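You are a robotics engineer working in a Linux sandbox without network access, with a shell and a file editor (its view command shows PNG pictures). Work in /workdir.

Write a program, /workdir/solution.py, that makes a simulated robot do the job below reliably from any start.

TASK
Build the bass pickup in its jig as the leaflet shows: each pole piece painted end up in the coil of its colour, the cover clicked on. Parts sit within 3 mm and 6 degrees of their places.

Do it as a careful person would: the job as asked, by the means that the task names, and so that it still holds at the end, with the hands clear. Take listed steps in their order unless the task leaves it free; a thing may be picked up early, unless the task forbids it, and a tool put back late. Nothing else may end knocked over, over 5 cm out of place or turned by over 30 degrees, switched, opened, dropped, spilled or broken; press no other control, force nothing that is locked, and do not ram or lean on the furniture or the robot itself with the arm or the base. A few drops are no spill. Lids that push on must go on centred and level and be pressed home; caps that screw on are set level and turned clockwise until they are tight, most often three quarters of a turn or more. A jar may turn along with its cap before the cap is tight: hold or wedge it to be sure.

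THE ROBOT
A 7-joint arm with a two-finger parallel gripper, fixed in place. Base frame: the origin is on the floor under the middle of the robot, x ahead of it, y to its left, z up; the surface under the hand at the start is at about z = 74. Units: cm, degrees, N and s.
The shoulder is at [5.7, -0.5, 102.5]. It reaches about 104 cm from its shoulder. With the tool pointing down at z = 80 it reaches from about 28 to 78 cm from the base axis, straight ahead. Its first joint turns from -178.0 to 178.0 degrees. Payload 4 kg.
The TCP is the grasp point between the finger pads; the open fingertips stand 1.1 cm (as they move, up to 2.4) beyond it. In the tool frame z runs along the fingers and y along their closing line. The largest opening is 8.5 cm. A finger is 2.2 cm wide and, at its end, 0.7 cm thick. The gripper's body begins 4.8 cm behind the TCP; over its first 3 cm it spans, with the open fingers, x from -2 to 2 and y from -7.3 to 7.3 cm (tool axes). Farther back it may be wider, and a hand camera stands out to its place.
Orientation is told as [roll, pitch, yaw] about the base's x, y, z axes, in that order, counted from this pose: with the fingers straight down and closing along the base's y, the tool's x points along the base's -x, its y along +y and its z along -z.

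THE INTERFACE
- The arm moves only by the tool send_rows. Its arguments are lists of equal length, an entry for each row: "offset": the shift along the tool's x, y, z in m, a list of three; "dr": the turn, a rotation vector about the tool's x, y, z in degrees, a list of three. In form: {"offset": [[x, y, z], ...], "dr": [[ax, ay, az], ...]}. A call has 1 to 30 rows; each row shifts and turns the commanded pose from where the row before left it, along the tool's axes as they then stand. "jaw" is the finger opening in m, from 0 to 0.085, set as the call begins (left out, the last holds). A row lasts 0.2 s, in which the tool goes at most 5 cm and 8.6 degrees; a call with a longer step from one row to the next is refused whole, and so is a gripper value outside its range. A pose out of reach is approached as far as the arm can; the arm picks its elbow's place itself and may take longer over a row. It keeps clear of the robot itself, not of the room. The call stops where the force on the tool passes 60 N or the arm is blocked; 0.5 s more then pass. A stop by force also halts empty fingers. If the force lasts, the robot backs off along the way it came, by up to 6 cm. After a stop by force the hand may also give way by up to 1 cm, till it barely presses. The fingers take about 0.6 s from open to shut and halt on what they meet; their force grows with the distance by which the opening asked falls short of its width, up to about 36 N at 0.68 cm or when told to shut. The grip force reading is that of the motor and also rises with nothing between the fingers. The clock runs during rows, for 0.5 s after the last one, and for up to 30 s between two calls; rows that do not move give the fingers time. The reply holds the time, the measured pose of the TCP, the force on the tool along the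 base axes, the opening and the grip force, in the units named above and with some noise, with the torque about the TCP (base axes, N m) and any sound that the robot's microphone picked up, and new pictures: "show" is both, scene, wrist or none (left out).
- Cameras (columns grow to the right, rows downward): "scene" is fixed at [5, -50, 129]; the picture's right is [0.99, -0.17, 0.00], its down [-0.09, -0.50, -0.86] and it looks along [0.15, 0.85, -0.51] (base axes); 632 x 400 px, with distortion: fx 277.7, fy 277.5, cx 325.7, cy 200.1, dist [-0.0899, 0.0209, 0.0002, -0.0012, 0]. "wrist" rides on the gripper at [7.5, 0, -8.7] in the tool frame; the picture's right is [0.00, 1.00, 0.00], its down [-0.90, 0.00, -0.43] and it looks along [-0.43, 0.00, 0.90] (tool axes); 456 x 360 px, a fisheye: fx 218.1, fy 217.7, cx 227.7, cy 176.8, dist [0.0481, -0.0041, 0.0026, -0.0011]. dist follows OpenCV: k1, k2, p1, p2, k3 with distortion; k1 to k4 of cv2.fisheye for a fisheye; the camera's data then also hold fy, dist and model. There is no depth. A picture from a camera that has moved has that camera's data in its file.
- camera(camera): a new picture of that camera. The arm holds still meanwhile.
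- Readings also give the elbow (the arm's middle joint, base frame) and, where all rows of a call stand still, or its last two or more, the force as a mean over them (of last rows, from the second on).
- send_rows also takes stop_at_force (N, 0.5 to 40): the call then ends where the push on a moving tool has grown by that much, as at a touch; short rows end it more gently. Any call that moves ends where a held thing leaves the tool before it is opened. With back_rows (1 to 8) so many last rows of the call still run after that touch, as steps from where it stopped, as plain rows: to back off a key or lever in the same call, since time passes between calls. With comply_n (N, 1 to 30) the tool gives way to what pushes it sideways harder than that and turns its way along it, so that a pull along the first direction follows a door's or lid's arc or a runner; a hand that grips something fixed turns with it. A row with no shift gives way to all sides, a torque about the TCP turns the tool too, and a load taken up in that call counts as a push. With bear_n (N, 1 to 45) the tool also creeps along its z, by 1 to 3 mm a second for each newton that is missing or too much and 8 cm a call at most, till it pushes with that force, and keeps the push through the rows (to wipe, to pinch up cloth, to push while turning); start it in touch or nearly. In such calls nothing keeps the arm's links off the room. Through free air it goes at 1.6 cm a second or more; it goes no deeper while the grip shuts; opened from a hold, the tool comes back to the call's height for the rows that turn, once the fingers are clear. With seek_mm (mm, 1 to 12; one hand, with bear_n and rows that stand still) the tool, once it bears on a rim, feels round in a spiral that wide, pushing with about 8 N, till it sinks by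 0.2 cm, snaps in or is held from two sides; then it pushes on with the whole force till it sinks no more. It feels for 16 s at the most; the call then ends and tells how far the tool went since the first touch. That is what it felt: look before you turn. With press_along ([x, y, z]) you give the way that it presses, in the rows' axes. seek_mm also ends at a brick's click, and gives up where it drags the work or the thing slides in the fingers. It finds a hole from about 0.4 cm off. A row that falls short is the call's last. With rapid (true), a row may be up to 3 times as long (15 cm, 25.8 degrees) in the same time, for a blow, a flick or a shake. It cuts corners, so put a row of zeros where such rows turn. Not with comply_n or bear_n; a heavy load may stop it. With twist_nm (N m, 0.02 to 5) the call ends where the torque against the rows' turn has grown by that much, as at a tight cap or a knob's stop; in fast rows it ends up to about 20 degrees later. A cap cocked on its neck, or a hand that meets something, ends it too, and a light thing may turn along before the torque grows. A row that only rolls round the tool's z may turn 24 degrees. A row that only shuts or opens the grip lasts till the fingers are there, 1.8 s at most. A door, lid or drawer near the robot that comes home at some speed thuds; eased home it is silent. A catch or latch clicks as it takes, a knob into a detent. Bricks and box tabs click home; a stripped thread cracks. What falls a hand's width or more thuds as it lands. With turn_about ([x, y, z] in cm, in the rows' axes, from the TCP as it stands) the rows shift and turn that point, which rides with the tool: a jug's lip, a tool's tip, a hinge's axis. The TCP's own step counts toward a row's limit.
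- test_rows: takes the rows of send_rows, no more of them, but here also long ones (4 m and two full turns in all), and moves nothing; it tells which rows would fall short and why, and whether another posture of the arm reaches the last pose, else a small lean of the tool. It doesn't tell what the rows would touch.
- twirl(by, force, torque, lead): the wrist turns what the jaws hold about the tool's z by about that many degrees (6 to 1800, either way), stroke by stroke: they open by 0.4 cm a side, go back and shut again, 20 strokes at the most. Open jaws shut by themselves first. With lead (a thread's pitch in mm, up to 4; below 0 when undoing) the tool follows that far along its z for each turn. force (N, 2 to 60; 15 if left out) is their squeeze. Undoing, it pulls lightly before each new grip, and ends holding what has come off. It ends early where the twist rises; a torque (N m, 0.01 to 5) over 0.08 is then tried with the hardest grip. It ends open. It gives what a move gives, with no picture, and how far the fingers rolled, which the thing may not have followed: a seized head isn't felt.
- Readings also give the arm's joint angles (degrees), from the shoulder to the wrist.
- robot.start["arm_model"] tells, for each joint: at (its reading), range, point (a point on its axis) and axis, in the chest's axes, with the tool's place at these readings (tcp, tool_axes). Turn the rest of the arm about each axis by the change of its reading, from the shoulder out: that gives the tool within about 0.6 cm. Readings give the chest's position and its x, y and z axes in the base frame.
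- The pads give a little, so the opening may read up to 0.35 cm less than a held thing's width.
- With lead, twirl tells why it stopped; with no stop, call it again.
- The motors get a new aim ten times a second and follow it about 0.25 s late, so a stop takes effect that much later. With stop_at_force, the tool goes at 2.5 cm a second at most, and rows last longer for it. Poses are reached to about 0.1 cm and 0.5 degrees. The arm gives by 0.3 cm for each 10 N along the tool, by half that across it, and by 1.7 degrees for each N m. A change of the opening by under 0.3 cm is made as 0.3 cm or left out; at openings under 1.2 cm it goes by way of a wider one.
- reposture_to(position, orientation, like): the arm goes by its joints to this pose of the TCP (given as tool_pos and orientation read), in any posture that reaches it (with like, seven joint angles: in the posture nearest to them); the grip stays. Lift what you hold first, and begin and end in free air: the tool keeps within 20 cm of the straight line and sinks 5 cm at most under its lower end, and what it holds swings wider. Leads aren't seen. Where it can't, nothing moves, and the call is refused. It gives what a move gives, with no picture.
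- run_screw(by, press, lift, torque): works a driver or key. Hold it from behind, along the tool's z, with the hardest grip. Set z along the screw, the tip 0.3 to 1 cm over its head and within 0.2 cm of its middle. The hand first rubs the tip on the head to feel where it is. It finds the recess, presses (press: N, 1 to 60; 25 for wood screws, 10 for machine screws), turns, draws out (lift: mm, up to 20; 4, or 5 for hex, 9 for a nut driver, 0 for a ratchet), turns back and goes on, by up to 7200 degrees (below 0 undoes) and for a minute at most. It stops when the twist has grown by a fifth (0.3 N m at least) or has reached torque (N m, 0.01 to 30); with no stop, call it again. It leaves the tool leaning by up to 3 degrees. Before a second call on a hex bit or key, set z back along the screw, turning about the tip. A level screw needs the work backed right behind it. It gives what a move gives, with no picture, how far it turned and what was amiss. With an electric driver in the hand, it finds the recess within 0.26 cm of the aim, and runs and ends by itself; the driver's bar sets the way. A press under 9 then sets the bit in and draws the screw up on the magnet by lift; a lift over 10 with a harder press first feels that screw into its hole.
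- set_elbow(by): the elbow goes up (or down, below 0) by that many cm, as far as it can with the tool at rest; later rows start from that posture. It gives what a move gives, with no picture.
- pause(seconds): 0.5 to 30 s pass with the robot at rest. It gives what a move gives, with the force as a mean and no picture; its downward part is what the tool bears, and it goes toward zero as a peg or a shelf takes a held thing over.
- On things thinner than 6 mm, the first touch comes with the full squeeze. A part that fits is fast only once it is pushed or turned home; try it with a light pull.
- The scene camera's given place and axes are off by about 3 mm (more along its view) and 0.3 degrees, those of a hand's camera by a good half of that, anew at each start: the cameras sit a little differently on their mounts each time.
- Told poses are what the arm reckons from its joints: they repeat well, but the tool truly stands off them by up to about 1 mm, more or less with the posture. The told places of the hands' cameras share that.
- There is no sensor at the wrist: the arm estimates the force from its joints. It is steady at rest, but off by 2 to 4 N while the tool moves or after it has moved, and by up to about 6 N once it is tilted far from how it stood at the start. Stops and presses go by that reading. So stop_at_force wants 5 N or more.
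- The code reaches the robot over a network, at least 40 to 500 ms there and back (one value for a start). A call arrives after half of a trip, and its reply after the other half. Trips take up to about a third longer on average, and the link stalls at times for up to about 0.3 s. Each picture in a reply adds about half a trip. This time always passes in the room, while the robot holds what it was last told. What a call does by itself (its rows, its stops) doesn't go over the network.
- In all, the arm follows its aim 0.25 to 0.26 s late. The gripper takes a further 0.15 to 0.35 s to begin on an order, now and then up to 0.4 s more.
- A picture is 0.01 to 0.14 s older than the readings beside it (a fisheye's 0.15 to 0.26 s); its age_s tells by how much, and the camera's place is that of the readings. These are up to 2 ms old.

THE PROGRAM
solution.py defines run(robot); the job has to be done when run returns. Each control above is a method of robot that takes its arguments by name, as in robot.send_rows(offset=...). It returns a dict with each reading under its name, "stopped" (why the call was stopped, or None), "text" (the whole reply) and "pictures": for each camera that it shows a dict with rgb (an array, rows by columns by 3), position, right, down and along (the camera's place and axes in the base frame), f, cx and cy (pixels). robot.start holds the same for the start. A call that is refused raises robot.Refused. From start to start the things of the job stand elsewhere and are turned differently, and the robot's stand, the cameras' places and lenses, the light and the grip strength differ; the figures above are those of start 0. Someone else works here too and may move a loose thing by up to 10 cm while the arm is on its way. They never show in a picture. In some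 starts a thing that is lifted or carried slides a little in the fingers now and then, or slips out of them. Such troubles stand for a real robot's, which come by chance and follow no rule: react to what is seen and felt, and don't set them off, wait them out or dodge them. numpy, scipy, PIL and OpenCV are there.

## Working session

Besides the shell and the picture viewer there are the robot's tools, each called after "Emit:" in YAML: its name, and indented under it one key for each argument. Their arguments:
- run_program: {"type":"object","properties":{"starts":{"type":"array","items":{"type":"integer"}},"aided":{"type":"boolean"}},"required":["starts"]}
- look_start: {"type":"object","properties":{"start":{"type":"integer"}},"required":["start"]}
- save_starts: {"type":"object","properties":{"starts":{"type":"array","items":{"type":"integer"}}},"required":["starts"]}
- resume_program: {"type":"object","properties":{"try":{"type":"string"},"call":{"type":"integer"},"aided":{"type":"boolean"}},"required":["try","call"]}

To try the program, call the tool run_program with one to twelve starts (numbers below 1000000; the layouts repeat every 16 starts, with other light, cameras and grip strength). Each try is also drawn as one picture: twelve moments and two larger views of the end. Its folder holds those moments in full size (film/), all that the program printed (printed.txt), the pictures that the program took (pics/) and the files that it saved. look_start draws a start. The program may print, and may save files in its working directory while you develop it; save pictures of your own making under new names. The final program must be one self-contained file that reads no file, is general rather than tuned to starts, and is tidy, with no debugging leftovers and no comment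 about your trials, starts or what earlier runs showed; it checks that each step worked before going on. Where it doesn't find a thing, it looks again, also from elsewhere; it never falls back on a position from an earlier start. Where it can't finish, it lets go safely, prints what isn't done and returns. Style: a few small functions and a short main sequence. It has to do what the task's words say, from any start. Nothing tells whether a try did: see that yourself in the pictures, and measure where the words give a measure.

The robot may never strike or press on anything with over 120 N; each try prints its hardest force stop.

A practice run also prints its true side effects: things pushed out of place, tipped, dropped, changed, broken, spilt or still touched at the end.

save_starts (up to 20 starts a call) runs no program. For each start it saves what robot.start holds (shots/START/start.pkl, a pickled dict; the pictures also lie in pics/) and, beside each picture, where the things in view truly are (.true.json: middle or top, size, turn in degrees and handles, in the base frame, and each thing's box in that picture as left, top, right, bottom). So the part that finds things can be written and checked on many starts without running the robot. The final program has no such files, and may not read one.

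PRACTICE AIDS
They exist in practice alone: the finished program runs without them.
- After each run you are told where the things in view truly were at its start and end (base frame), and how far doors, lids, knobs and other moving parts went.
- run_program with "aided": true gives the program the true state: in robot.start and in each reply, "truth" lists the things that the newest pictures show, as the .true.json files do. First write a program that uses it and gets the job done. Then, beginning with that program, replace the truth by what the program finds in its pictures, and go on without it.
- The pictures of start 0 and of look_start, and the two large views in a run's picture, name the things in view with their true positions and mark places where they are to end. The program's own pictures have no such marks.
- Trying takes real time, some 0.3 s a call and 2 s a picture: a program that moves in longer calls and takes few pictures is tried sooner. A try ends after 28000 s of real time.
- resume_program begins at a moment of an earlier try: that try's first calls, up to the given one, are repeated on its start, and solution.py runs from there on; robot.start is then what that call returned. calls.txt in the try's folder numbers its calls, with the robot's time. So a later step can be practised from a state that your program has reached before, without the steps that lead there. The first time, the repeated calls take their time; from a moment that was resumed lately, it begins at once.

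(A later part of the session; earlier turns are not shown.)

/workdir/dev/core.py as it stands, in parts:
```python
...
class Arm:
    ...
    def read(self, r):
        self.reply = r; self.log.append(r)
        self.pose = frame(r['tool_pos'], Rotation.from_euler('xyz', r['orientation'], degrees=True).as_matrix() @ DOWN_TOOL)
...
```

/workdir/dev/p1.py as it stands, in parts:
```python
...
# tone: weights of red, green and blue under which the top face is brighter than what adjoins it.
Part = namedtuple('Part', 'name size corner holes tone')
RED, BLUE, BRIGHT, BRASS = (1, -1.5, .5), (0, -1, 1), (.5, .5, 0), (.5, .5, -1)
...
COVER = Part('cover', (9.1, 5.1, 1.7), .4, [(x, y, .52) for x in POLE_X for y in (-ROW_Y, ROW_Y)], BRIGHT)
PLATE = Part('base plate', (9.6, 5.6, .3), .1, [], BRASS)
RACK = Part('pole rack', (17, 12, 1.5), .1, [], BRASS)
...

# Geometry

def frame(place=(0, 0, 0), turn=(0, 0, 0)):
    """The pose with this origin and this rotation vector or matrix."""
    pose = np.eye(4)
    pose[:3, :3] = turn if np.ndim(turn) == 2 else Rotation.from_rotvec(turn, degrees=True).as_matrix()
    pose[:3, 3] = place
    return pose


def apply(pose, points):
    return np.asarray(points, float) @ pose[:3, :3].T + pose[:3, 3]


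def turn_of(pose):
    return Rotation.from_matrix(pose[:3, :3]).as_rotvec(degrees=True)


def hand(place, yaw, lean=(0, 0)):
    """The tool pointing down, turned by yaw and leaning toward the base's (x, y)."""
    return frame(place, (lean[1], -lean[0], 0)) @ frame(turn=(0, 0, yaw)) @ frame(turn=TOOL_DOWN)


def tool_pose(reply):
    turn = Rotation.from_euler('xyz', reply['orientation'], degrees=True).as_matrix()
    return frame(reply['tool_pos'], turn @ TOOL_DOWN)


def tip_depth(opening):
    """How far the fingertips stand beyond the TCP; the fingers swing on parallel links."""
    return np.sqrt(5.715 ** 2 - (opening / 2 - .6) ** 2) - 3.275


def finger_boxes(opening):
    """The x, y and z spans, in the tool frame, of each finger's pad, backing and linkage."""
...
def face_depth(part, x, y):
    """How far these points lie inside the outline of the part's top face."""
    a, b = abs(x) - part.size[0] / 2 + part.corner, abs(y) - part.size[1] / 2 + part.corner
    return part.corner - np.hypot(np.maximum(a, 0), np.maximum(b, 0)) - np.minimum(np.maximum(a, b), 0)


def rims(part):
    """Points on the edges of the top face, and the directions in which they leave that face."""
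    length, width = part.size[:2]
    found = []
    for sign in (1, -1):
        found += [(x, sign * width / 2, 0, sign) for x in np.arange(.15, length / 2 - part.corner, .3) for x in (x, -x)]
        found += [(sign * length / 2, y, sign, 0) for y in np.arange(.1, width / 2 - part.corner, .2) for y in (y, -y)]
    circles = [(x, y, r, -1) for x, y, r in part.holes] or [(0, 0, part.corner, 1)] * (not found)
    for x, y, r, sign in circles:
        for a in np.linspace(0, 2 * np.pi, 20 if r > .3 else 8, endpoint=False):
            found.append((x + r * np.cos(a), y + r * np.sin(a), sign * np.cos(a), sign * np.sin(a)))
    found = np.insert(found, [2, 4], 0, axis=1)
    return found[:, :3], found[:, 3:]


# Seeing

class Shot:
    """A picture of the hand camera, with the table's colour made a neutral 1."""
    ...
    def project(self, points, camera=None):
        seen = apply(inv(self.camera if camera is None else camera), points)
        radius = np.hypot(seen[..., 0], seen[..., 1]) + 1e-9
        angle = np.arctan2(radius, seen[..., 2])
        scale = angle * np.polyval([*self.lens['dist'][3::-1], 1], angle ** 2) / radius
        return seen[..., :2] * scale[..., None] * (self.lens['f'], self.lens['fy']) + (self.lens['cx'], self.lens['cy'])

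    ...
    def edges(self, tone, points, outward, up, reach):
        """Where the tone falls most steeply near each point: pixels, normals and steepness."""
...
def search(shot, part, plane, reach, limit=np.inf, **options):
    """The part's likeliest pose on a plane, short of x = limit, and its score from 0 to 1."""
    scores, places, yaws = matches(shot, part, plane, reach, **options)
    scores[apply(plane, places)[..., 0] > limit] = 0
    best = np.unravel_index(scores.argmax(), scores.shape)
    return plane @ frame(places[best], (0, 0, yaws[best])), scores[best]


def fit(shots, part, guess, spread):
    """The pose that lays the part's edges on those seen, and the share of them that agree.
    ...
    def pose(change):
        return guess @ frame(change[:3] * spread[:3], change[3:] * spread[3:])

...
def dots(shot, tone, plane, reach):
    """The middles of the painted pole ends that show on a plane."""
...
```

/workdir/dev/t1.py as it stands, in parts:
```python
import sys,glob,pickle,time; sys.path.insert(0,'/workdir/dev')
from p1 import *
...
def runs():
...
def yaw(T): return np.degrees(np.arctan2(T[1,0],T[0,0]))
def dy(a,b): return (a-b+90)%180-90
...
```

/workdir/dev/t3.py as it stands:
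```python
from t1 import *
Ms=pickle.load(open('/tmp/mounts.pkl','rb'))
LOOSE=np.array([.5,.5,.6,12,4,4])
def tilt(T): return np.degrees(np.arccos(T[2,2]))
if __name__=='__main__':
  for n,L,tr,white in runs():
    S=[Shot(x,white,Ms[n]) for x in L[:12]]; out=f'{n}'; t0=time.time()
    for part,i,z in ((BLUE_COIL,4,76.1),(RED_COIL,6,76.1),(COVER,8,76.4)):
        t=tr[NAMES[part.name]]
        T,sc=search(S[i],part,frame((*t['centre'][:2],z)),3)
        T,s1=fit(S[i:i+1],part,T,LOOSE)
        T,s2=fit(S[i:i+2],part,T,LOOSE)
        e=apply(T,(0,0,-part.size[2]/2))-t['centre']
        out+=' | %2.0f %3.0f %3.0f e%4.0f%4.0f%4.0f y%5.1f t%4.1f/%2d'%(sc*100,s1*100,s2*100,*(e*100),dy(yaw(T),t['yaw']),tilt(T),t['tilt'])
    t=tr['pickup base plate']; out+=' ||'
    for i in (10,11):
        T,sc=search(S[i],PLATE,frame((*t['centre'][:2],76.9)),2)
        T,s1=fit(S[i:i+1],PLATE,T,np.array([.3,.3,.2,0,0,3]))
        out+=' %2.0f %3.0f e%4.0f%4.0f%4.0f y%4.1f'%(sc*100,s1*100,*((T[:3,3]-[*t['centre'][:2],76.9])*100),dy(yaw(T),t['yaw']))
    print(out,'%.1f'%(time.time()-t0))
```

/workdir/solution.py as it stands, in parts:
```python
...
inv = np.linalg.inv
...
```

View /tmp/m1.png

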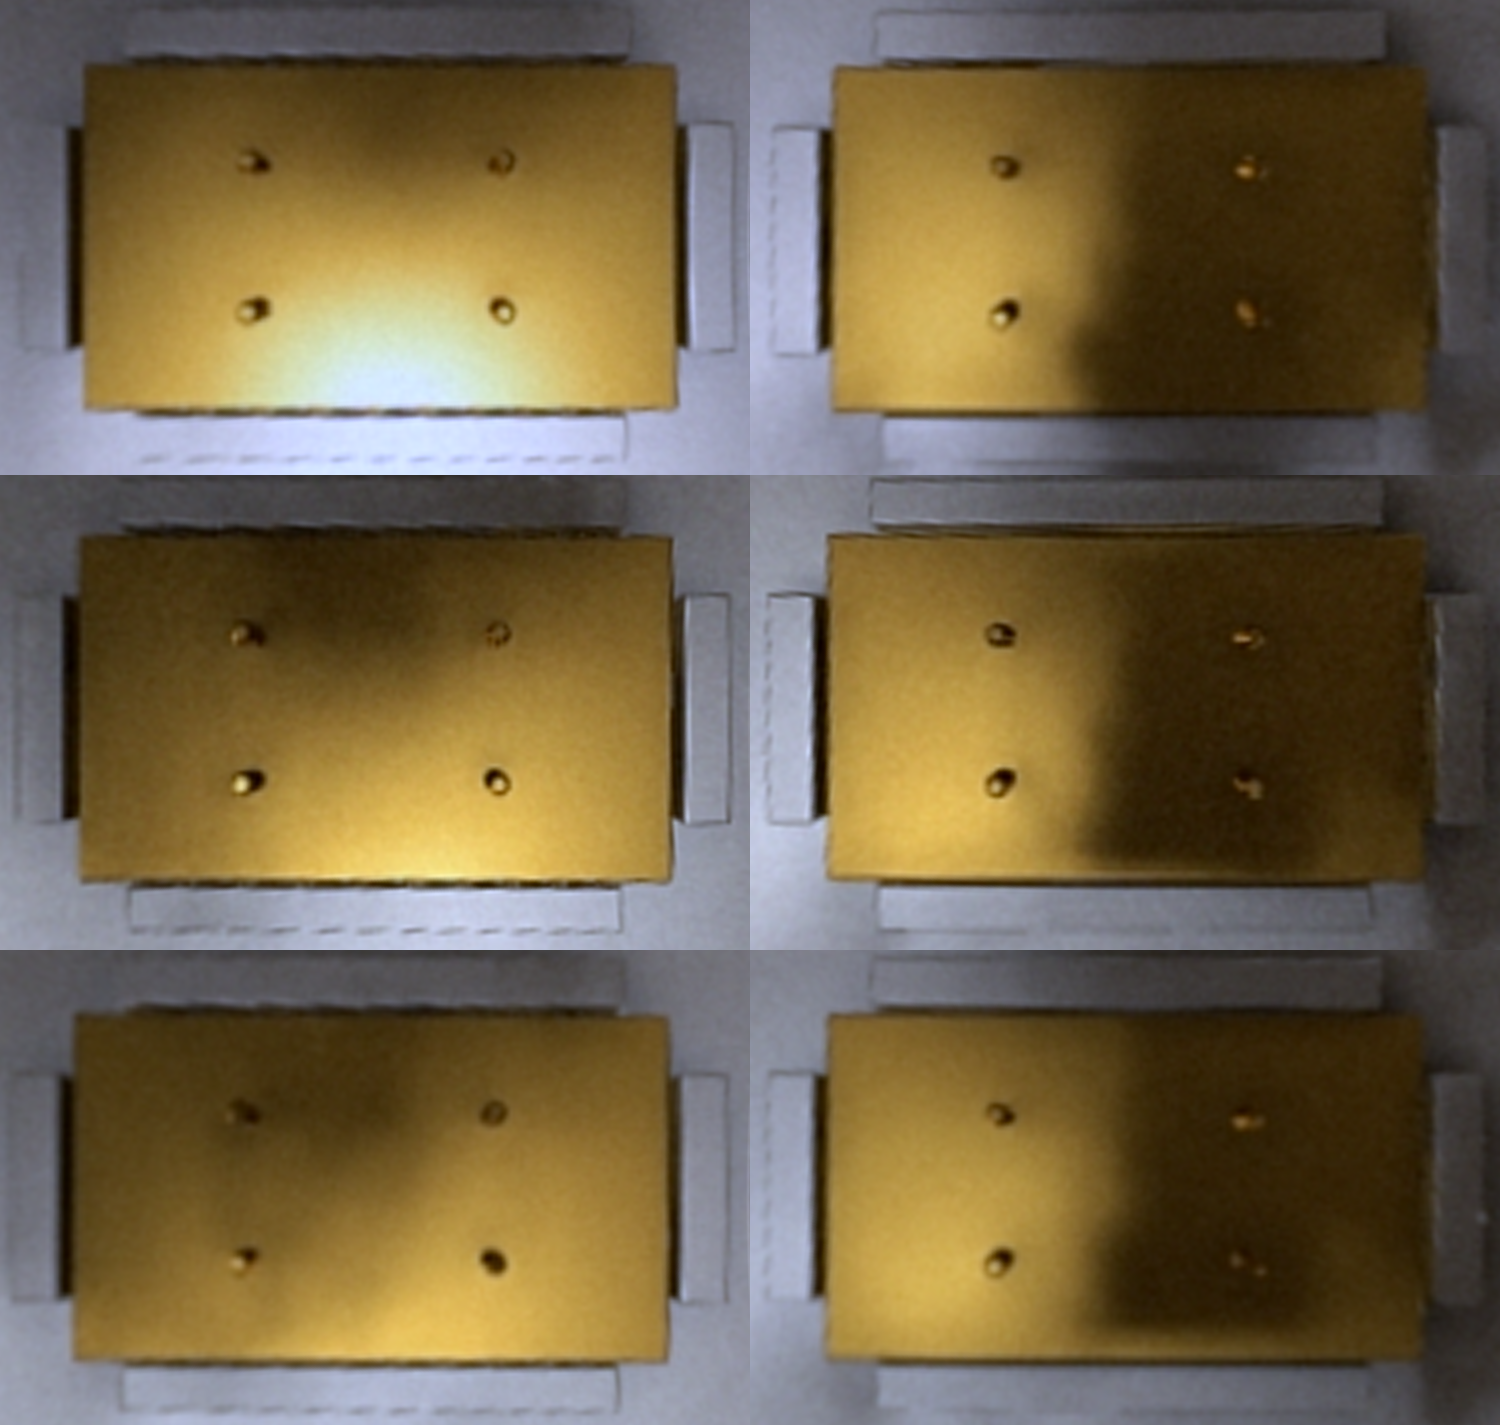

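```bash
cd /workdir/dev; python3 - <<'E'
s=open('p1.py').read()
a=s.index("def rims(part):"); b=s.index("# Seeing")
s=s[:a]+'''def rims(part):
    """Points on the edges of the top face, and the directions in which they leave that face."""
    x, y = np.array(part.size[:2]) / 2
    if part is PLATE:  # the jig's walls mirror the plate everywhere but at its corners
        xs, ys = x - np.linspace(.15, .55, 5), y - np.linspace(.15, .65, 5)
    else:
        xs, ys = np.arange(.15, x - part.corner, .3), np.arange(.1, y - part.corner, .2)
    found = [(a * u, b * y, 0, 0, b, 0) for u, a, b in product(xs, (1, -1), (1, -1))]
    found += [(a * x, b * v, 0, a, 0, 0) for v, a, b in product(ys, (1, -1), (1, -1))]
    for u, v, radius in part.holes:
        for turn in np.linspace(0, 2 * np.pi, 20 if radius > .3 else 8, endpoint=False):
            found.append((u + radius * np.cos(turn), v + radius * np.sin(turn), 0, -np.cos(turn), -np.sin(turn), 0))
    return np.hsplit(np.array(found), 2)


'''+s[b:]
s=s.replace("(9.6, 5.6, .3)","(9.5, 5.5, .3)")
open('p1.py','w').write(s)
E
cat > /tmp/a.py <<'E'
import sys; sys.path.insert(0,'/workdir/dev')
from t3 import *
for n,L,tr,white in runs():
    S=[Shot(x,white,Ms[n]) for x in L[:12]]; out=f'{n}'
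    t=tr['pickup base plate']
    for i in (10,11):
        T,sc=search(S[i],PLATE,frame((*t['centre'][:2],76.9)),2)
        T,s1=fit(S[i:i+1],PLATE,T,np.array([.3,.3,.2,0,0,3]))
        out+=' | %2.0f %3.0f e%4.0f%4.0f%4.0f y%4.1f'%(sc*100,s1*100,*((T[:3,3]-[*t['centre'][:2],76.9])*100),dy(yaw(T),t['yaw']))
        P,N=rims(PLATE); f,nn,st,se=S[i].edges(BRASS,apply(T,P),N@T[:3,:3].T,T[:3,2],2)
        m=((f-S[i].project(apply(T,P)))*nn).sum(1)
        out+=' long %.2f short %.2f rms %.2f'%(np.median(m[:20]),np.median(m[20:]),m.std())
    print(out)
E
python3 /tmp/a.py
```

```text
16 | 86 100 e   1  -8   0 y 0.1 long 0.25 short -0.14 rms 0.23 | 81 100 e  -2  -7   2 y 0.0 long 0.16 short -0.07 rms 0.22
17 | 89 100 e  -1  -8   6 y-0.1 long 0.24 short -0.15 rms 0.22 | 79 100 e  -2  -9  -0 y-0.2 long 0.07 short -0.09 rms 0.20
18 | 87 100 e  -7  -9   6 y-0.5 long 0.24 short -0.15 rms 0.20 | 78 100 e   2 -13   8 y-0.5 long 0.16 short -0.06 rms 0.17
19 | 86 100 e   6  -1   2 y-0.0 long 0.27 short -0.13 rms 0.27 | 77 100 e   8  -0   8 y-0.2 long 0.14 short -0.07 rms 0.20
20 | 89 100 e  -1   7  -0 y 0.1 long 0.25 short -0.16 rms 0.25 | 76  98 e  -3   5   4 y-0.2 long 0.00 short 0.02 rms 0.28
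21 | 86 100 e  10   1  -2 y 0.1 long 0.10 short -0.08 rms 0.20 | 78  95 e   7   4   4 y 0.1 long 0.08 short -0.06 rms 0.34
22 | 89 100 e -11 -11   2 y 0.2 long 0.18 short -0.09 rms 0.20 | 76  90 e  -7 -11   6 y 0.1 long 0.14 short -0.10 rms 0.37
23 | 89 100 e -16  12   1 y 0.3 long 0.14 short -0.09 rms 0.19 | 75 100 e -20  16   3 y 0.3 long 0.17 short -0.08 rms 0.20
24 | 86 100 e  -6  -4  -1 y 0.2 long 0.20 short -0.17 rms 0.21 | 76 100 e  -7  -1  -1 y-0.1 long 0.09 short -0.04 rms 0.20
25 | 88 100 e  -0   6   6 y-0.1 long 0.15 short -0.09 rms 0.16 | 79 100 e   1   2   3 y-0.2 long 0.01 short 0.01 rms 0.21
26 | 87 100 e  -5  -7  -1 y 0.0 long 0.18 short -0.10 rms 0.19 | 77 100 e  -6  -3  -0 y 0.0 long 0.07 short -0.08 rms 0.19
27 | 90 100 e   2   2  -3 y 0.3 long 0.05 short -0.03 rms 0.11 | 77  98 e   1   3   1 y 0.2 long 0.18 short -0.13 rms 0.28
28 | 89 100 e   1 -16   2 y 0.1 long 0.13 short -0.05 rms 0.19 | 80  95 e   5  -7   1 y 0.1 long 0.15 short -0.08 rms 0.30
29 | 89 100 e  -4  -6   3 y-0.1 long 0.23 short -0.18 rms 0.24 | 76  98 e  -5  -4   5 y-0.3 long 0.19 short 0.00 rms 0.33
30 | 89 100 e  -1  -8  -1 y-0.1 long 0.19 short -0.10 rms 0.17 | 82 100 e  -3  -8  -1 y-0.1 long 0.10 short -0.04 rms 0.18
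31 | 86 100 e  -5  -3  12 y-0.0 long 0.20 short -0.11 rms 0.22 | 77 100 e  -1  -2  11 y-0.1 long -0.02 short 0.07 rms 0.20
```

```bash
cd /workdir; cut -c1-420 runs/007_start7/printed.txt | head -24; cat runs/007_start7/solution.py | sed -n '57,100p'
```

```text
1 hover (0, 0, 8, 4) [62.23, -12.91, 82.38] err [-0.1   0.02 -0.02] F [0.7, 1.5, -1.3] w 0.96 40.7 t 102.1 [] {}
   TRUE [62.1, -12.9, 79.7] -90.0 0 [78.7, 80.8]
2 down [62.28, -12.92, 81.54] err [-0.05  0.01 -0.06] F [1.2, 0.4, 0.4] w 0.96 40.8 t 106.2 [] {}
3 up [62.28, -12.91, 82.42] err [ 0.    0.01 -0.08] F [0.9, 1.2, -0.8] w 0.96 41.1 t 107.5 [] {}
4 hover (0.15, 0, 8, 4) [62.41, -12.93, 82.33] err [-0.07  0.   -0.07] F [0.5, 0.9, -0.2] w 0.96 40.9 t 108.7 [] {}
   TRUE [62.3, -12.9, 79.7] -90.0 0 [78.6, 80.7]
5 down [62.44, -12.94, 82.02] err [-0.04 -0.01  0.42] F [1.6, 1.3, 0.8] w 0.96 40.8 t 112.0 ["stopped in row 13: the force on the tool changed by as much as was asked; the commanded pose now lies on the row's line, as far along as the tool got"] {}
6 seek [62.16, -12.92, 80.75] err [-0.28  0.02 -1.27] F [0.8, 1.0, 0.4] w 0.96 41.3 t 116.2 ['the tool went since the first touch: [-0.33, 0.02, -1.28]', 'stopped in row 3: it sank and bears again, or is held from two sides; the commanded pose is now the measured one'] {}
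   TRUE [62.0, -12.9, 78.1] -90.0 2 [77.0, 79.1]
stopped in row 3: it sank and bears again, or is held from two sides; the commanded pose is now the measured one stopped in row 3: it sank and bears again, or is held from two sides; the commanded pose is now the measured one [0.1, 0.1, 179.7]
7 up [62.2, -12.95, 82.48] err [ 0.04 -0.03 -0.02] F [0.9, 0.3, -1.2] w 0.96 40.8 t 118.0 [] {}
8 hover (0, 0.2, 8, 4) [62.3, -12.75, 82.32] err [-0.03 -0.02 -0.08] F [1.4, 0.2, -0.1] w 0.96 40.6 t 119.2 [] {}
   TRUE [62.2, -12.8, 79.7] -90.0 2 [78.6, 80.7]
9 down [62.3, -12.73, 82.02] err [-0.03  0.    0.42] F [1.7, -0.1, 0.7] w 0.96 41.0 t 122.7 ["stopped in row 14: the force on the tool changed by as much as was asked; the commanded pose now lies on the row's line, as far along as the tool got"] {}
10 seek [62.11, -13.0, 80.73] err [-0.19 -0.27 -1.29] F [2.4, 1.3, 0.4] w 0.96 40.6 t 128.2 ['the tool went since the first touch: [-0.3, -0.24, -1.27]', 'stopped in row 3: it sank and bears again, or is held from two sides; the commanded pose is now the measured one'] {}
   TRUE [62.0, -13.0, 78.1] -89.0 3 [77.0, 79.2]
stopped in row 3: it sank and bears again, or is held from two sides; the commanded pose is now the measured one stopped in row 3: it sank and bears again, or is held from two sides; the commanded pose is now the measured one [0.1, 0.4, -179.8]
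11 up [62.11, -13.02, 82.44] err [ 0.   -0.02 -0.06] F [1.3, 2.0, -1.8] w 0.96 41.1 t 130.0 [] {}
12 hover (-0.25, -0.1, 8, 4) [62.09, -13.01, 82.33] err [ 0.01  0.02 -0.07] F [0.7, 1.9, -1.0] w 0.96 40.5 t 131.2 [] {}
   TRUE [62.0, -13.0, 79.7] -89.0 2 [78.6, 80.8]
13 down [62.1, -13.01, 81.47] err [ 0.02  0.02 -0.13] F [0.4, 0.8, 0.8] w 0.96 40.2 t 135.2 [] {}
14 up [62.21, -13.03, 82.46] err [ 0.11 -0.02 -0.04] F [0.7, 1.4, -0.2] w 0.96 40.9 t 136.6 [] {}
15 hover (0.1, -0.15, 4, 3) [62.49, -13.07, 82.31] err [ 0.06  0.01 -0.09] F [-0.1, 1.6, -0.6] w 0.96 40.6 t 137.8 [] {}
   TRUE [62.4, -13.1, 79.6] -89.0 2 [78.6, 80.7]
def run(robot):
    a = Arm(robot)
    def T():
        for t in a.reply.get('truth',[]):
            if 'pole p' in t['name'] and t['centre'][1]<-5: print('   TRUE', t['centre'], t['yaw'], t['tilt'], t['foot_top_z'])
    def go(x,y,z,**k): return a.move(hand((x,y,z),180),**k)
    try:
        x0,y0=62.33,-12.93
        for dx,dy,bear,mm in ((0,0,8,4),(.15,0,8,4),(0,.2,8,4),(-.25,-.1,8,4),(.1,-.15,4,3),(-.1,.3,5,5)):
            go(x0+dx,y0+dy,82.4,rest=2,tag='hover %s'%((dx,dy,bear,mm),),show='wrist'); T()
            r=go(x0+dx,y0+dy,81.6,step=.05,stop_at_force=5,tag='down')
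            if r['stopped']:
                a.move(a.aim,rest=2,bear_n=bear,seek_mm=mm,tag='seek',show='wrist'); T(); print(a.reply['text'].split('\n')[-1], a.reply['stopped'], a.reply['orientation'])
            p=a.pose[:3,3]
            go(p[0],p[1],82.5,step=.3,tag='up')
    finally:
        pickle.dump(a.log, open('log.pkl','wb'))
```

```bash
cd /workdir/dev; sed -i 's/(9.5, 5.5, .3)/(9.5, 5.52, .3)/' p1.py; cat > p2.py <<'E'


# Moving

class Unfinished(Exception):
    """A step of the job could not be done."""


def yaw_and_lean(tool):
    """The inverse of hand()."""
    axis = tool[:3, 2]
    sideways = max(norm(axis[:2]), 1e-9)
    lean = axis[:2] / sideways * np.degrees(np.arctan2(sideways, -axis[2]))
    return np.r_[-turn_of(inv(hand((0, 0, 0), 0, lean)) @ tool)[2] % 360, lean]


def raised(pose, by):
    return frame((0, 0, by)) @ pose


class Arm:
    """The robot, with the pose that it was last told and the hand camera's calibration."""

    def __init__(self, robot):
        self.robot, self.reply = robot, robot.start
        self.aim = self.pose
        self.yaw = 180 + robot.start['joint angles'][6]
        self.shoulder = np.add(robot.start['chest position'], (6, 0, 0))
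        self.white, self.mount = None, np.eye(4)

    @property
    def pose(self):
        return tool_pose(self.reply)

    @property
    def opening(self):
        return self.reply['width']

    def reaches(self, tool):
        return norm(apply(tool, (0, 0, -30.95)) - self.shoulder) < 72.3

    def move(self, goal, step=4., rest=0, **options):
        """Go straight to a pose, never turning through yaw 0. Tells why the arm stopped, if it did."""
        start, end = (np.r_[pose[:3, 3], yaw_and_lean(pose)] for pose in (self.aim, goal))
        start[3] += 360 * round((self.yaw - start[3]) / 360)
        way = end - start
        count = int(max(norm(way[:3]) / step, norm(way[3:]) / 7)) + 1
        shares = np.minimum(np.arange(count + rest + 1) / count, 1)
        for first in range(0, count + rest, 30):
            points = start + shares[first:first + 31, None] * way
            poses = [hand(point[:3], point[3], point[4:]) for point in points]
            rows = [inv(a) @ b for a, b in zip(poses, poses[1:])]
            self.reply = self.robot.send_rows(offset=[(row[:3, 3] / 100).tolist() for row in rows],
                                              dr=[turn_of(row).tolist() for row in rows], **options)
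            self.aim, self.yaw = poses[-1], points[-1, 3]
            if self.reply['stopped'] or 'bear_n' in options:
                self.aim = self.pose
                if "row's line" in self.reply['text'] and norm(way[3:]) < .01:
                    along = way[:3] / norm(way[:3])
                    self.aim = frame(start[:3] + along * (along @ (self.pose[:3, 3] - start[:3])), goal[:3, :3])
                self.yaw = yaw_and_lean(self.aim)[0]
                break
        return self.reply['stopped']

    def travel(self, goal, **options):
        """Go to a pose by way of a height at which the hand and its load clear the work."""
        for pose in (self.aim, goal):
            if pose[2, 3] < CLEAR - .1 and norm((goal - self.aim)[:2, 3]) > .5:
                if self.move(raised(pose, CLEAR - pose[2, 3])):
                    return self.reply['stopped']
        return self.move(goal, **options)

    def jaws(self, opening):
        self.move(self.aim, rest=3, jaw=opening / 100)

    def look(self, goal, opening=None):
        """Go to a pose and take a picture there."""
        self.travel(goal, rest=2, show='wrist', **({'jaw': opening / 100} if opening else {}))
        if 'wrist' not in self.reply['pictures']:
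            self.move(self.aim, rest=2, show='wrist')
        if self.white is None:
            self.white = np.median(self.reply['pictures']['wrist']['rgb'][40:300, 60:400], axis=(0, 1))
        return Shot(self.reply, self.white, self.mount)

    def view(self, point, yaw, ahead=5., above=7.):
        """Look at a point that lies below the fingers, toward the camera; leans out if it is far."""
        outward = (point - self.shoulder)[:2] / norm((point - self.shoulder)[:2])
        poses = [hand(point, yaw, outward * lean) @ frame((-ahead, 0, -above)) for lean in range(0, 46, 2)]
        return self.look(next(filter(self.reaches, poses), poses[-1]), 8.5)


# Finding things

def overview(arm, places, spots):
    """Look down on the bench from these spots, and note where the things show best."""
    shots = [arm.look(hand((*spot, TABLE + 20), 180, (20, 0)), 8.5) for spot in spots]
    for part, height in HEIGHTS.items():
        if part in places and (part is PLATE or is_seated(places, part)):
            continue
        limit = places[PLATE][0, 3] + 13 if PLATE in places else np.inf  # the leaflet's drawings stand behind the jig
        pose, score = max((search(shot, part, frame((*shot.camera[:2, 3], TABLE + height)), 24, limit) for shot in shots),
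                          key=lambda found: found[1])
        if score > (.85 if part is PLATE else .6):
            places[part] = pose


def locate(arm, places, part, measure):
    """Measure a thing where it was last seen; if that fails, look over the bench for it and try again."""
    for spots in [()] + SURVEYS:
        if spots:
            overview(arm, places, spots)
        pose = measure(arm, part, places[part]) if part in places else None
        if pose is not None:
            places[part] = pose
            return pose
        places.pop(part, None)
    raise Unfinished(f'the {part.name} was not found')


def measure_plate(arm, part, guess):
    shot = arm.view(guess[:3, 3], 90, 6.5, 6.5)
    pose, share = fit([shot], part, search(shot, part, frame(guess[:3, 3]), 3)[0], (.3, .3, .1, 0, 0, 3))
    far_side_first = pose @ frame(turn=(0, 0, 0 if pose[0, 1] > 0 else 180))
    return far_side_first if share > .7 else None


def measure_loose(arm, part, guess):
    """A coil's or the cover's pose, however it leans, from a picture on either side of it."""
    shots, pose = [], guess
    for side in (-4, 4):
        shots.append(arm.view(pose[:3, 3] + side * pose[:3, 1] * (1, 1, 0) * np.sign(pose[:2, 1] @ guess[:2, 1]), 180))
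        if len(shots) == 1:
            pose = search(shots[0], part, frame(guess[:3, 3]), 5)[0]
        pose, share = fit(shots, part, pose, (.5, .5, .6, 12, 6, 4))
        if share < .6:
            return None
    return pose


def measure_rack(arm, part, guess):
    """The rack's pose; its poles' painted ends, seen from all round, also calibrate the camera."""
    guess = search(arm.view(guess[:3, 3], 180, 5, 8), part, frame(guess[:3, 3]), 6)[0]
    top = frame((*guess[:2, 3], RACK_TOP))
    shots = [arm.view(top[:3, 3], *view) for view in ((90, 1.5, 6.5), (180, 1.5, 6.5), (180, 7, 6.5), (270, 1.5, 6.5))]
    seen = [(shot, dot) for shot in shots for tone in (RED, BLUE) for dot in dots(shot, tone, top, 9)]
    ends = []
    for _, dot in seen:
        if all(norm(dot - end) > 1.5 for end in ends):
            ends.append(dot)
    if len(ends) < 4:
        return None
    which = [norm(ends - dot, axis=1).argmin() for _, dot in seen]

    def misses(change):
        mount = frame(change[:3] * .2, change[3:6] * .2)
        points = ends + np.pad(change[6:].reshape(-1, 2), ((0, 0), (0, 1)))
        return np.r_[change[:6], 4 * np.ravel([shot.project(points[k], shot.told @ mount) - shot.project(dot)
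                                                for (shot, dot), k in zip(seen, which)])]

    best = least_squares(misses, np.zeros(6 + 2 * len(ends)), loss='soft_l1')
    if best.fun.std() > 4 or len(seen) < 2.5 * len(ends):
        return None
    arm.mount = frame(best.x[:3] * .2, best.x[3:6] * .2)
    return guess


def seat_of(places, part):
    """Where a coil or the cover is to end."""
    return places[PLATE] @ frame((0, {BLUE_COIL: ROW_Y, RED_COIL: -ROW_Y, COVER: 0}[part], part.size[2]))


def is_seated(places, part):
    if part not in (BLUE_COIL, RED_COIL, COVER):
        return False
    ends = [(x * part.size[0] / 2, 0, 0) for x in (-1, 1)]
    return norm(np.sort(apply(inv(seat_of(places, part)) @ places[part], ends), axis=0) - ends, axis=1).max() < .4


# Handling

def intrusion(tool, opening, solids):
    """How deep the hand would reach into the bench or into solids, which are (part, pose) pairs."""
    boxes = finger_boxes(opening) + [((-4, 4), (-7.3, 7.3), (-8, -4.8)), ((4, 9.5), (-2.5, 2.5), (-11, -6.5))]
    points = apply(tool, [point for box in boxes for point in product(*(np.linspace(*span, 4) for span in box))])
    depths = [TABLE - points[:, 2]]
    for part, pose in solids:
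        x, y, z = apply(inv(pose), points).T
        depths.append(np.minimum(face_depth(part, x, y), -z))
    return np.max(depths)


def plan_grip(arm, part, pose, solids, depth):
    """The tool's pose and the opening for gripping a part's sides, as squarely as room and reach allow."""
    roll = np.degrees(np.arcsin(pose[2, 1]))
    plans = []
    for flip, shift, pitch, skew, play in product((0, 180), (0, -1, 1, -2, 2), (0, -5, 5, -10, 10, -15, 15, -22, 22),
                                                  (0, -roll / 3, -roll / 1.5, -roll, -5, 5, -10, 10), (1.2, .7)):
        tool = pose @ frame((shift, 0, -depth), (skew, pitch, 0)) @ hand((0, 0, tip_depth(part.size[1])), flip)
        cost = 3 * abs(shift) + abs(pitch) + 1.5 * abs(skew) - 4 * play + abs(yaw_and_lean(tool)[0] - 150) / 60
        if arm.reaches(tool) and arm.reaches(tool @ frame((0, 0, -HOVER))) and 30 < yaw_and_lean(tool)[0] < 330:
            plans.append((cost, tool, part.size[1] + play))
    best = (np.inf, None, None)
    for cost, tool, opening in sorted(plans, key=lambda plan: plan[0]):
        if cost < best[0]:
            cost += 100 * max(intrusion(tool, opening, solids) + .2, 0)
            best = min(best, (cost, tool, opening), key=lambda plan: plan[0])
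    if best[1] is None:
        raise Unfinished(f'the {part.name} is out of reach')
    return best[1:]


def close_on(arm, tool, width):
    """Go down to a pose and grip; lets go again unless something of this width is held."""
    opening = arm.opening
    if not arm.move(tool, step=.3, stop_at_force=8):
        arm.jaws(0)
        if -.4 < arm.opening - width < .45:
            return True
        arm.jaws(opening)
    arm.move(tool @ frame((0, 0, -HOVER)))
    return False


def pick_loose(arm, places, part):
    """Take up a coil or the cover. Gives its pose in the tool frame, or None if it was missed."""
    pose = locate(arm, places, part, measure_loose)
    solids = [(other, places[other]) for other in places if other is not part]
    solids += [(solid, raised(places[PLATE], height)) for solid, height in JIG]
    tool, opening = plan_grip(arm, part, pose, solids, GRIP_DEPTH[part])
    shot = arm.look(tool @ frame((0, 0, -HOVER)), opening)
    now, share = fit([shot], part, pose, (.3, .3, .05, 1, 1, 2))
    if share < .6 or not close_on(arm, now @ inv(pose) @ tool, part.size[1]):
        return None
    return inv(arm.pose) @ now


def insert(arm, held, seat, entry, release):
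    """Lower a held part into its seat, feeling for the way in if it catches.

    entry and release are the heights over the seat at which it can catch and at which it can be let go.
    """
    tool = seat @ inv(held)
    arm.move(raised(tool, entry + .35), step=1, rest=1)
    if arm.move(raised(tool, release), step=.06, stop_at_force=5) and arm.pose[2, 3] > tool[2, 3] + release + .15:
        arm.move(arm.aim, rest=2, bear_n=5, seek_mm=4)
    height = arm.pose[2, 3] - tool[2, 3]
    if height < release - .15:
        arm.move(raised(arm.aim, release - height), step=.2)
    return height < release + .2


def carry_in(arm, part, held, seat, entry, release):
    """Bring a held coil or cover to its seat. Tells whether it went in; it is still held either way."""
    seat = seat @ frame(turn=(0, 0, 0 if (seat @ inv(held))[1, 0] < 0 else 180))
    arm.move(arm.aim @ frame((0, 0, -HOVER)), step=1)
    for _ in range(3):
        shot = arm.look(raised(seat, entry + 1.2) @ inv(held))
        guess = search(shot, part, shot.tool @ held, 1.5, yaws=[0])[0]
        pose, share = fit([shot], part, guess, (.4, .2, .4, 6, 6, 2))
        if arm.opening < part.size[1] - .5 or share < .5:
            return False
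        held = inv(shot.tool) @ pose
        if insert(arm, held, seat, entry, release):
            return True
    return False


def inspect(arm, places, part, yaw=90):
    """Whether a coil or the cover is seen to sit in its seat."""
    seat = seat_of(places, part)
    shot = arm.view(seat[:3, 3], yaw, 5.5, 5.5)
    pose, share = fit([shot], part, search(shot, part, seat, 1.5)[0], (.3, .3, .5, 3, 5, 3))
    if share > .5:
        places[part] = pose
    return share > .5 and is_seated(places, part)


def let_go(arm):
    arm.jaws(min(arm.opening + .9, 8.5))
    arm.move(raised(arm.aim, 2), step=1)


# The steps of the leaflet

def mount_coil(arm, places, coil):
    for _ in range(TRIES):
        held = pick_loose(arm, places, coil)
        if held is not None:
            carry_in(arm, coil, held, seat_of(places, coil), 1., .62)
            let_go(arm)
            if inspect(arm, places, coil):
                return
    raise Unfinished(f'the {coil.name} does not sit on its pins')


def pick_pole(arm, places, coil):
    """Take a pole of the coil's colour from the rack. Gives its pose in the tool frame, or None."""
    top = frame((*places[RACK][:2, 3], RACK_TOP))
    ends = dots(arm.view(top[:3, 3], 180, 5, 6.5), coil.tone, top, 8)
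    if not len(ends):
        return None
    end = min(ends, key=lambda end: end[0])
    grips = [frame(end) @ hand((0, 0, -.75), 180, (lean, 0)) @ frame((0, 0, -tip_depth(POLE_WIDTH))) for lean in range(0, 30, 2)]
    tool = next((grip for grip in grips if arm.reaches(raised(grip, CLEAR - grip[2, 3]))), grips[-1])
    ends = dots(arm.look(raised(tool, HOVER), 2.4), coil.tone, frame(end), .6)
    if len(ends) != 1 or not close_on(arm, frame(ends[0] - end) @ tool, POLE_WIDTH):
        return None
    held = inv(arm.pose) @ frame(ends[0])
    held[1, 3] = 0
    return held


def set_pole(arm, places, coil, x):
    for _ in range(TRIES):
        inspect(arm, places, coil, 180)
        hole = apply(places[coil], (x * np.sign(places[coil][:3, 0] @ places[PLATE][:3, 0]), 0, 0))
        seat = frame((*hole[:2], places[PLATE][2, 3] + POLE_LENGTH))
        held = pick_pole(arm, places, coil)
        if held is not None:
            arm.move(raised(arm.aim, HOVER), step=1)
            arm.look(raised(seat, 2.4) @ inv(held))
            if insert(arm, held, seat, 1.4, .8):
                let_go(arm)
                return
            raise Unfinished('pole')
    raise Unfinished(f'a pole is missing in the {coil.name}')


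def press_cover(arm, places):
    tool = seat_of(places, COVER) @ hand((0, 0, tip_depth(7.6)), 270)
    arm.travel(raised(tool, 1.5), jaw=.076, rest=2)
    arm.move(raised(tool, .2), step=.1, stop_at_force=6)
    arm.move(arm.aim, rest=25, bear_n=45)
    arm.move(raised(arm.aim, 3), step=1)


def mount_cover(arm, places):
    for _ in range(TRIES):
        held = pick_loose(arm, places, COVER)
        if held is not None:
            carry_in(arm, COVER, held, seat_of(places, COVER), 1.4, .3)
            let_go(arm)
            inspect(arm, places, COVER)
            press_cover(arm, places)
            if inspect(arm, places, COVER):
                return
    raise Unfinished('the cover is not on')


def run(robot):
    arm, places = Arm(robot), {}
    try:
        overview(arm, places, SURVEYS[0])
        locate(arm, places, RACK, measure_rack)
        locate(arm, places, PLATE, measure_plate)
        for coil in (BLUE_COIL, RED_COIL):
            mount_coil(arm, places, coil)
        for coil, x in product((BLUE_COIL, RED_COIL), POLE_X):
            set_pole(arm, places, coil, x)
        mount_cover(arm, places)
    except (Unfinished, robot.Refused) as trouble:
        print('Not finished:', trouble)
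    arm.move(raised(arm.aim, 8))
E
python3 - <<'E'
s=open('p1.py').read()
a=s.index("Part = namedtuple"); b=s.index("# Geometry")
s=s[:a]+'''Part = namedtuple('Part', 'name size corner holes tone', defaults=((), None))
RED, BLUE, BRIGHT, BRASS = (1, -1.5, .5), (0, -1, 1), (.5, .5, 0), (.5, .5, -1)
POLE_X, PIN_X, ROW_Y = (-2.88, -.96, .96, 2.88), (-1.92, 1.92), 1.135
POLE_WIDTH, POLE_LENGTH = 1., 2.1
COIL_HOLES = (*((x, 0, .465) for x in POLE_X), *((x, 0, .175) for x in PIN_X))
BLUE_COIL = Part('blue coil', (8.2, 2.12, 1.4), .5, COIL_HOLES, BLUE)
RED_COIL = Part('red coil', (8.2, 2.12, 1.4), .5, COIL_HOLES, RED)
COVER = Part('cover', (9.1, 5.1, 1.7), .4, tuple(product(POLE_X, (-ROW_Y, ROW_Y), [.52])), BRIGHT)
PLATE = Part('base plate', (9.5, 5.52, .3), .1, (), BRASS)
RACK = Part('pole rack', (17, 12, 1.5), .1, (), BRASS)
JIG = ((Part('jig', (16, 11), 0), -.3), (Part('jig walls', (11.2, 7.2), 0), .4))  # with their heights over the plate
GRIP_DEPTH = {BLUE_COIL: .65, RED_COIL: .65, COVER: .9}

TABLE = 74.
HEIGHTS = {PLATE: 2.9, RACK: 1.3, BLUE_COIL: 2.1, RED_COIL: 2.1, COVER: 2.4}  # of the top faces over the table
RACK_TOP = TABLE + 2.9
CLEAR = TABLE + 9.3
HOVER = 2.5
SURVEYS = [((57, 25), (57, 0), (57, -25)), ((47, -35), (47, -12), (47, 12)), ((63, 35), (63, 12), (63, -12), (63, -35))]
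TRIES = 5
TOOL_DOWN = np.diag([-1., 1., -1.])


'''+s[b:]
open('p1.py','w').write(s)
E
cat p1.py p2.py > sol.py
cat > trace.py <<'E'


# ---- development trace ----
import pickle as _pk, sys as _sys, time as _time
_LOG = []; _OUT = open('trace.txt', 'w')
def _p(*a): print(*a, file=_OUT); _OUT.flush()
def _d(T):
    return '(%.2f %.2f %.2f yaw %.1f tilt %.1f)' % (*T[:3, 3], np.degrees(np.arctan2(T[1, 0], T[0, 0])), np.degrees(np.arccos(min(abs(T[2, 2]), 1))))
def _s(x):
    if isinstance(x, Part): return x.name
    if isinstance(x, np.ndarray): return _d(x) if x.shape == (4, 4) else str(np.round(x, 2).tolist())
    if isinstance(x, tuple): return ' '.join(_s(v) for v in x)
    if isinstance(x, float): return '%.2f' % x
    return str(x) if isinstance(x, (bool, np.bool_, int, str, type(None))) else ''
def _wrap(name):
    f = globals().get(name)
    if f is None: return
    def g(*a, **k):
        r = f(*a, **k)
        _p('   ', name, ' '.join(x.name for x in a if isinstance(x, Part)), '->', _s(r))
        return r
    globals()[name] = g
for _n in 'fit plan_grip close_on pick_loose insert carry_in inspect pick_pole measure_rack set_pole mount_coil mount_cover press_cover has_pole held_pole find_pole find_fallen stand_up'.split(): _wrap(_n)
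class _Spy:
    def __init__(self, robot): self._r = robot; self.start = robot.start; self.Refused = robot.Refused; _LOG.append(robot.start)
    def __getattr__(self, n):
        f = getattr(self._r, n)
        def g(**k):
            r = f(**k)
            fr = _sys._getframe(1); names = []
            while fr and fr.f_code.co_name != 'run':
                if fr.f_code.co_name not in ('move', 'g', 'travel', '<listcomp>', '<genexpr>'): names.append(fr.f_code.co_name)
                fr = fr.f_back
            r['tag'] = '<'.join(names[:3]); _LOG.append(r)
            if 'tool_pos' in r:
                extra = [l[:110] for l in r['text'].split('\n') if l.split(':')[0] not in ('time', 'tool_pos', 'orientation', 'ft_force', 'mean force', 'moment', 'width', 'finger_force', 'joint angles', 'elbow', "joints allow a turn about the tool's z of", 'chest position', 'chest axes')]
                _p(len(_LOG) - 1, r['tag'], 'P' * bool(r.get('pictures')), r['tool_pos'], r['orientation'], 'F', r['ft_force'], 'w', r['width'], 't', r['time'], *extra)
            return r
        return g
_run = run
def run(robot):
    try: _run(_Spy(robot))
    finally:
        _pk.dump(_LOG, open('log.pkl', 'wb'))
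        ev = [(i, r['tag'].split('<')[0], str(r['stopped']).split(': ')[-1][:28]) for i, r in enumerate(_LOG) if r.get('stopped') and not r['tag'].startswith(('insert', 'press'))]
        print('seeks', sum('since the first touch' in r.get('text', '') for r in _LOG), 'sounds', [(i, v) for i, r in enumerate(_LOG) for k, v in r.items() if 'sound' in k and v], ev, 'cpu %.0f' % _time.process_time())
E
cat > /workdir/mk <<'E'
#!/bin/bash
cd /workdir; cat dev/sol.py dev/trace.py > solution.py; python3 -m py_compile solution.py; rm -rf __pycache__
E
chmod +x /workdir/mk; /workdir/mk; python3 - <<'E'
s=open('/workdir/dev/sol.py').read()
s=s.replace("change[:3] * spread[:3], change[3:] * spread[3:]","change[:3] * spread[:3], change[3:] * spread[3:]")
E
```

```text
(no output)
```

Emit:
run_program:
  starts: [7]
  aided: true

```text
start 7: the program ran to its end; ended at 237 s after 126 calls; force stops 0; side effects: none; picture: runs/012_start7/film.png
truly, at the start (base frame, cm): red pickup coil middle [53.5, -31.5, 75.5], turned -94.0 degrees; blue pickup coil middle [59.5, -32.5, 75.5], turned -86.0 degrees; pickup cover middle [67.0, -32.0, 75.6], turned -95.0 degrees; pickup base plate middle [61.0, -12.0, 77.2], turned -90.0 degrees; pickup jig middle [61.0, -12.0, 75.6], turned -90.0 degrees; pole rack middle [61.0, 9.0, 74.7], turned -90.0 degrees; coil board middle [61.0, -32.0, 74.4], turned -90.0 degrees
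truly, at the end (base frame, cm): red pickup coil middle [59.9, -11.9, 77.6], turned -91.0 degrees; red tipped pole piece middle [58.0, 15.0, 75.8], turned -90.0 degrees; red tipped pole piece middle [58.0, 3.0, 75.8], turned -90.0 degrees; red tipped pole piece middle [64.0, 11.0, 75.8], turned -90.0 degrees; red tipped pole piece middle [64.0, 7.0, 75.8], turned -90.0 degrees; blue pickup coil middle [62.2, -12.0, 77.6], turned -90.0 degrees; blue tipped pole piece middle [62.2, -11.0, 77.9], turned -91.0 degrees; blue tipped pole piece middle [62.1, -9.1, 77.9], turned -90.0 degrees; blue tipped pole piece middle [62.2, -14.9, 77.9], turned -90.0 degrees; blue tipped pole piece middle [62.1, -12.9, 77.9], turned -89.0 degrees; pickup cover middle [67.0, -32.0, 75.6], turned -95.0 degrees; pole rack middle [61.0, 9.0, 74.7], turned -90.0 degrees; pickup base plate middle [61.0, -12.0, 77.2], turned -90.0 degrees; pickup jig middle [61.0, -12.0, 75.6], turned -90.0 degrees; t-shirt middle [59.8, 35.5, 75.1], its own corners (two of the hem, then the upper outer ends) [[75.5, 40.0, 74.9], [75.5, 30.8, 75.0], [65.3, 25.5, 75.0], [65.3, 45.6, 75.0]], the middle of its top edge [78.1, 35.5, 74.2], 29% lying open; pickup leaflet middle [84.8, -19.6, 87.3], turned -87.0 degrees
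Not finished: a pole is missing in the red coil
seeks 0 sounds [] [] cpu 10
```

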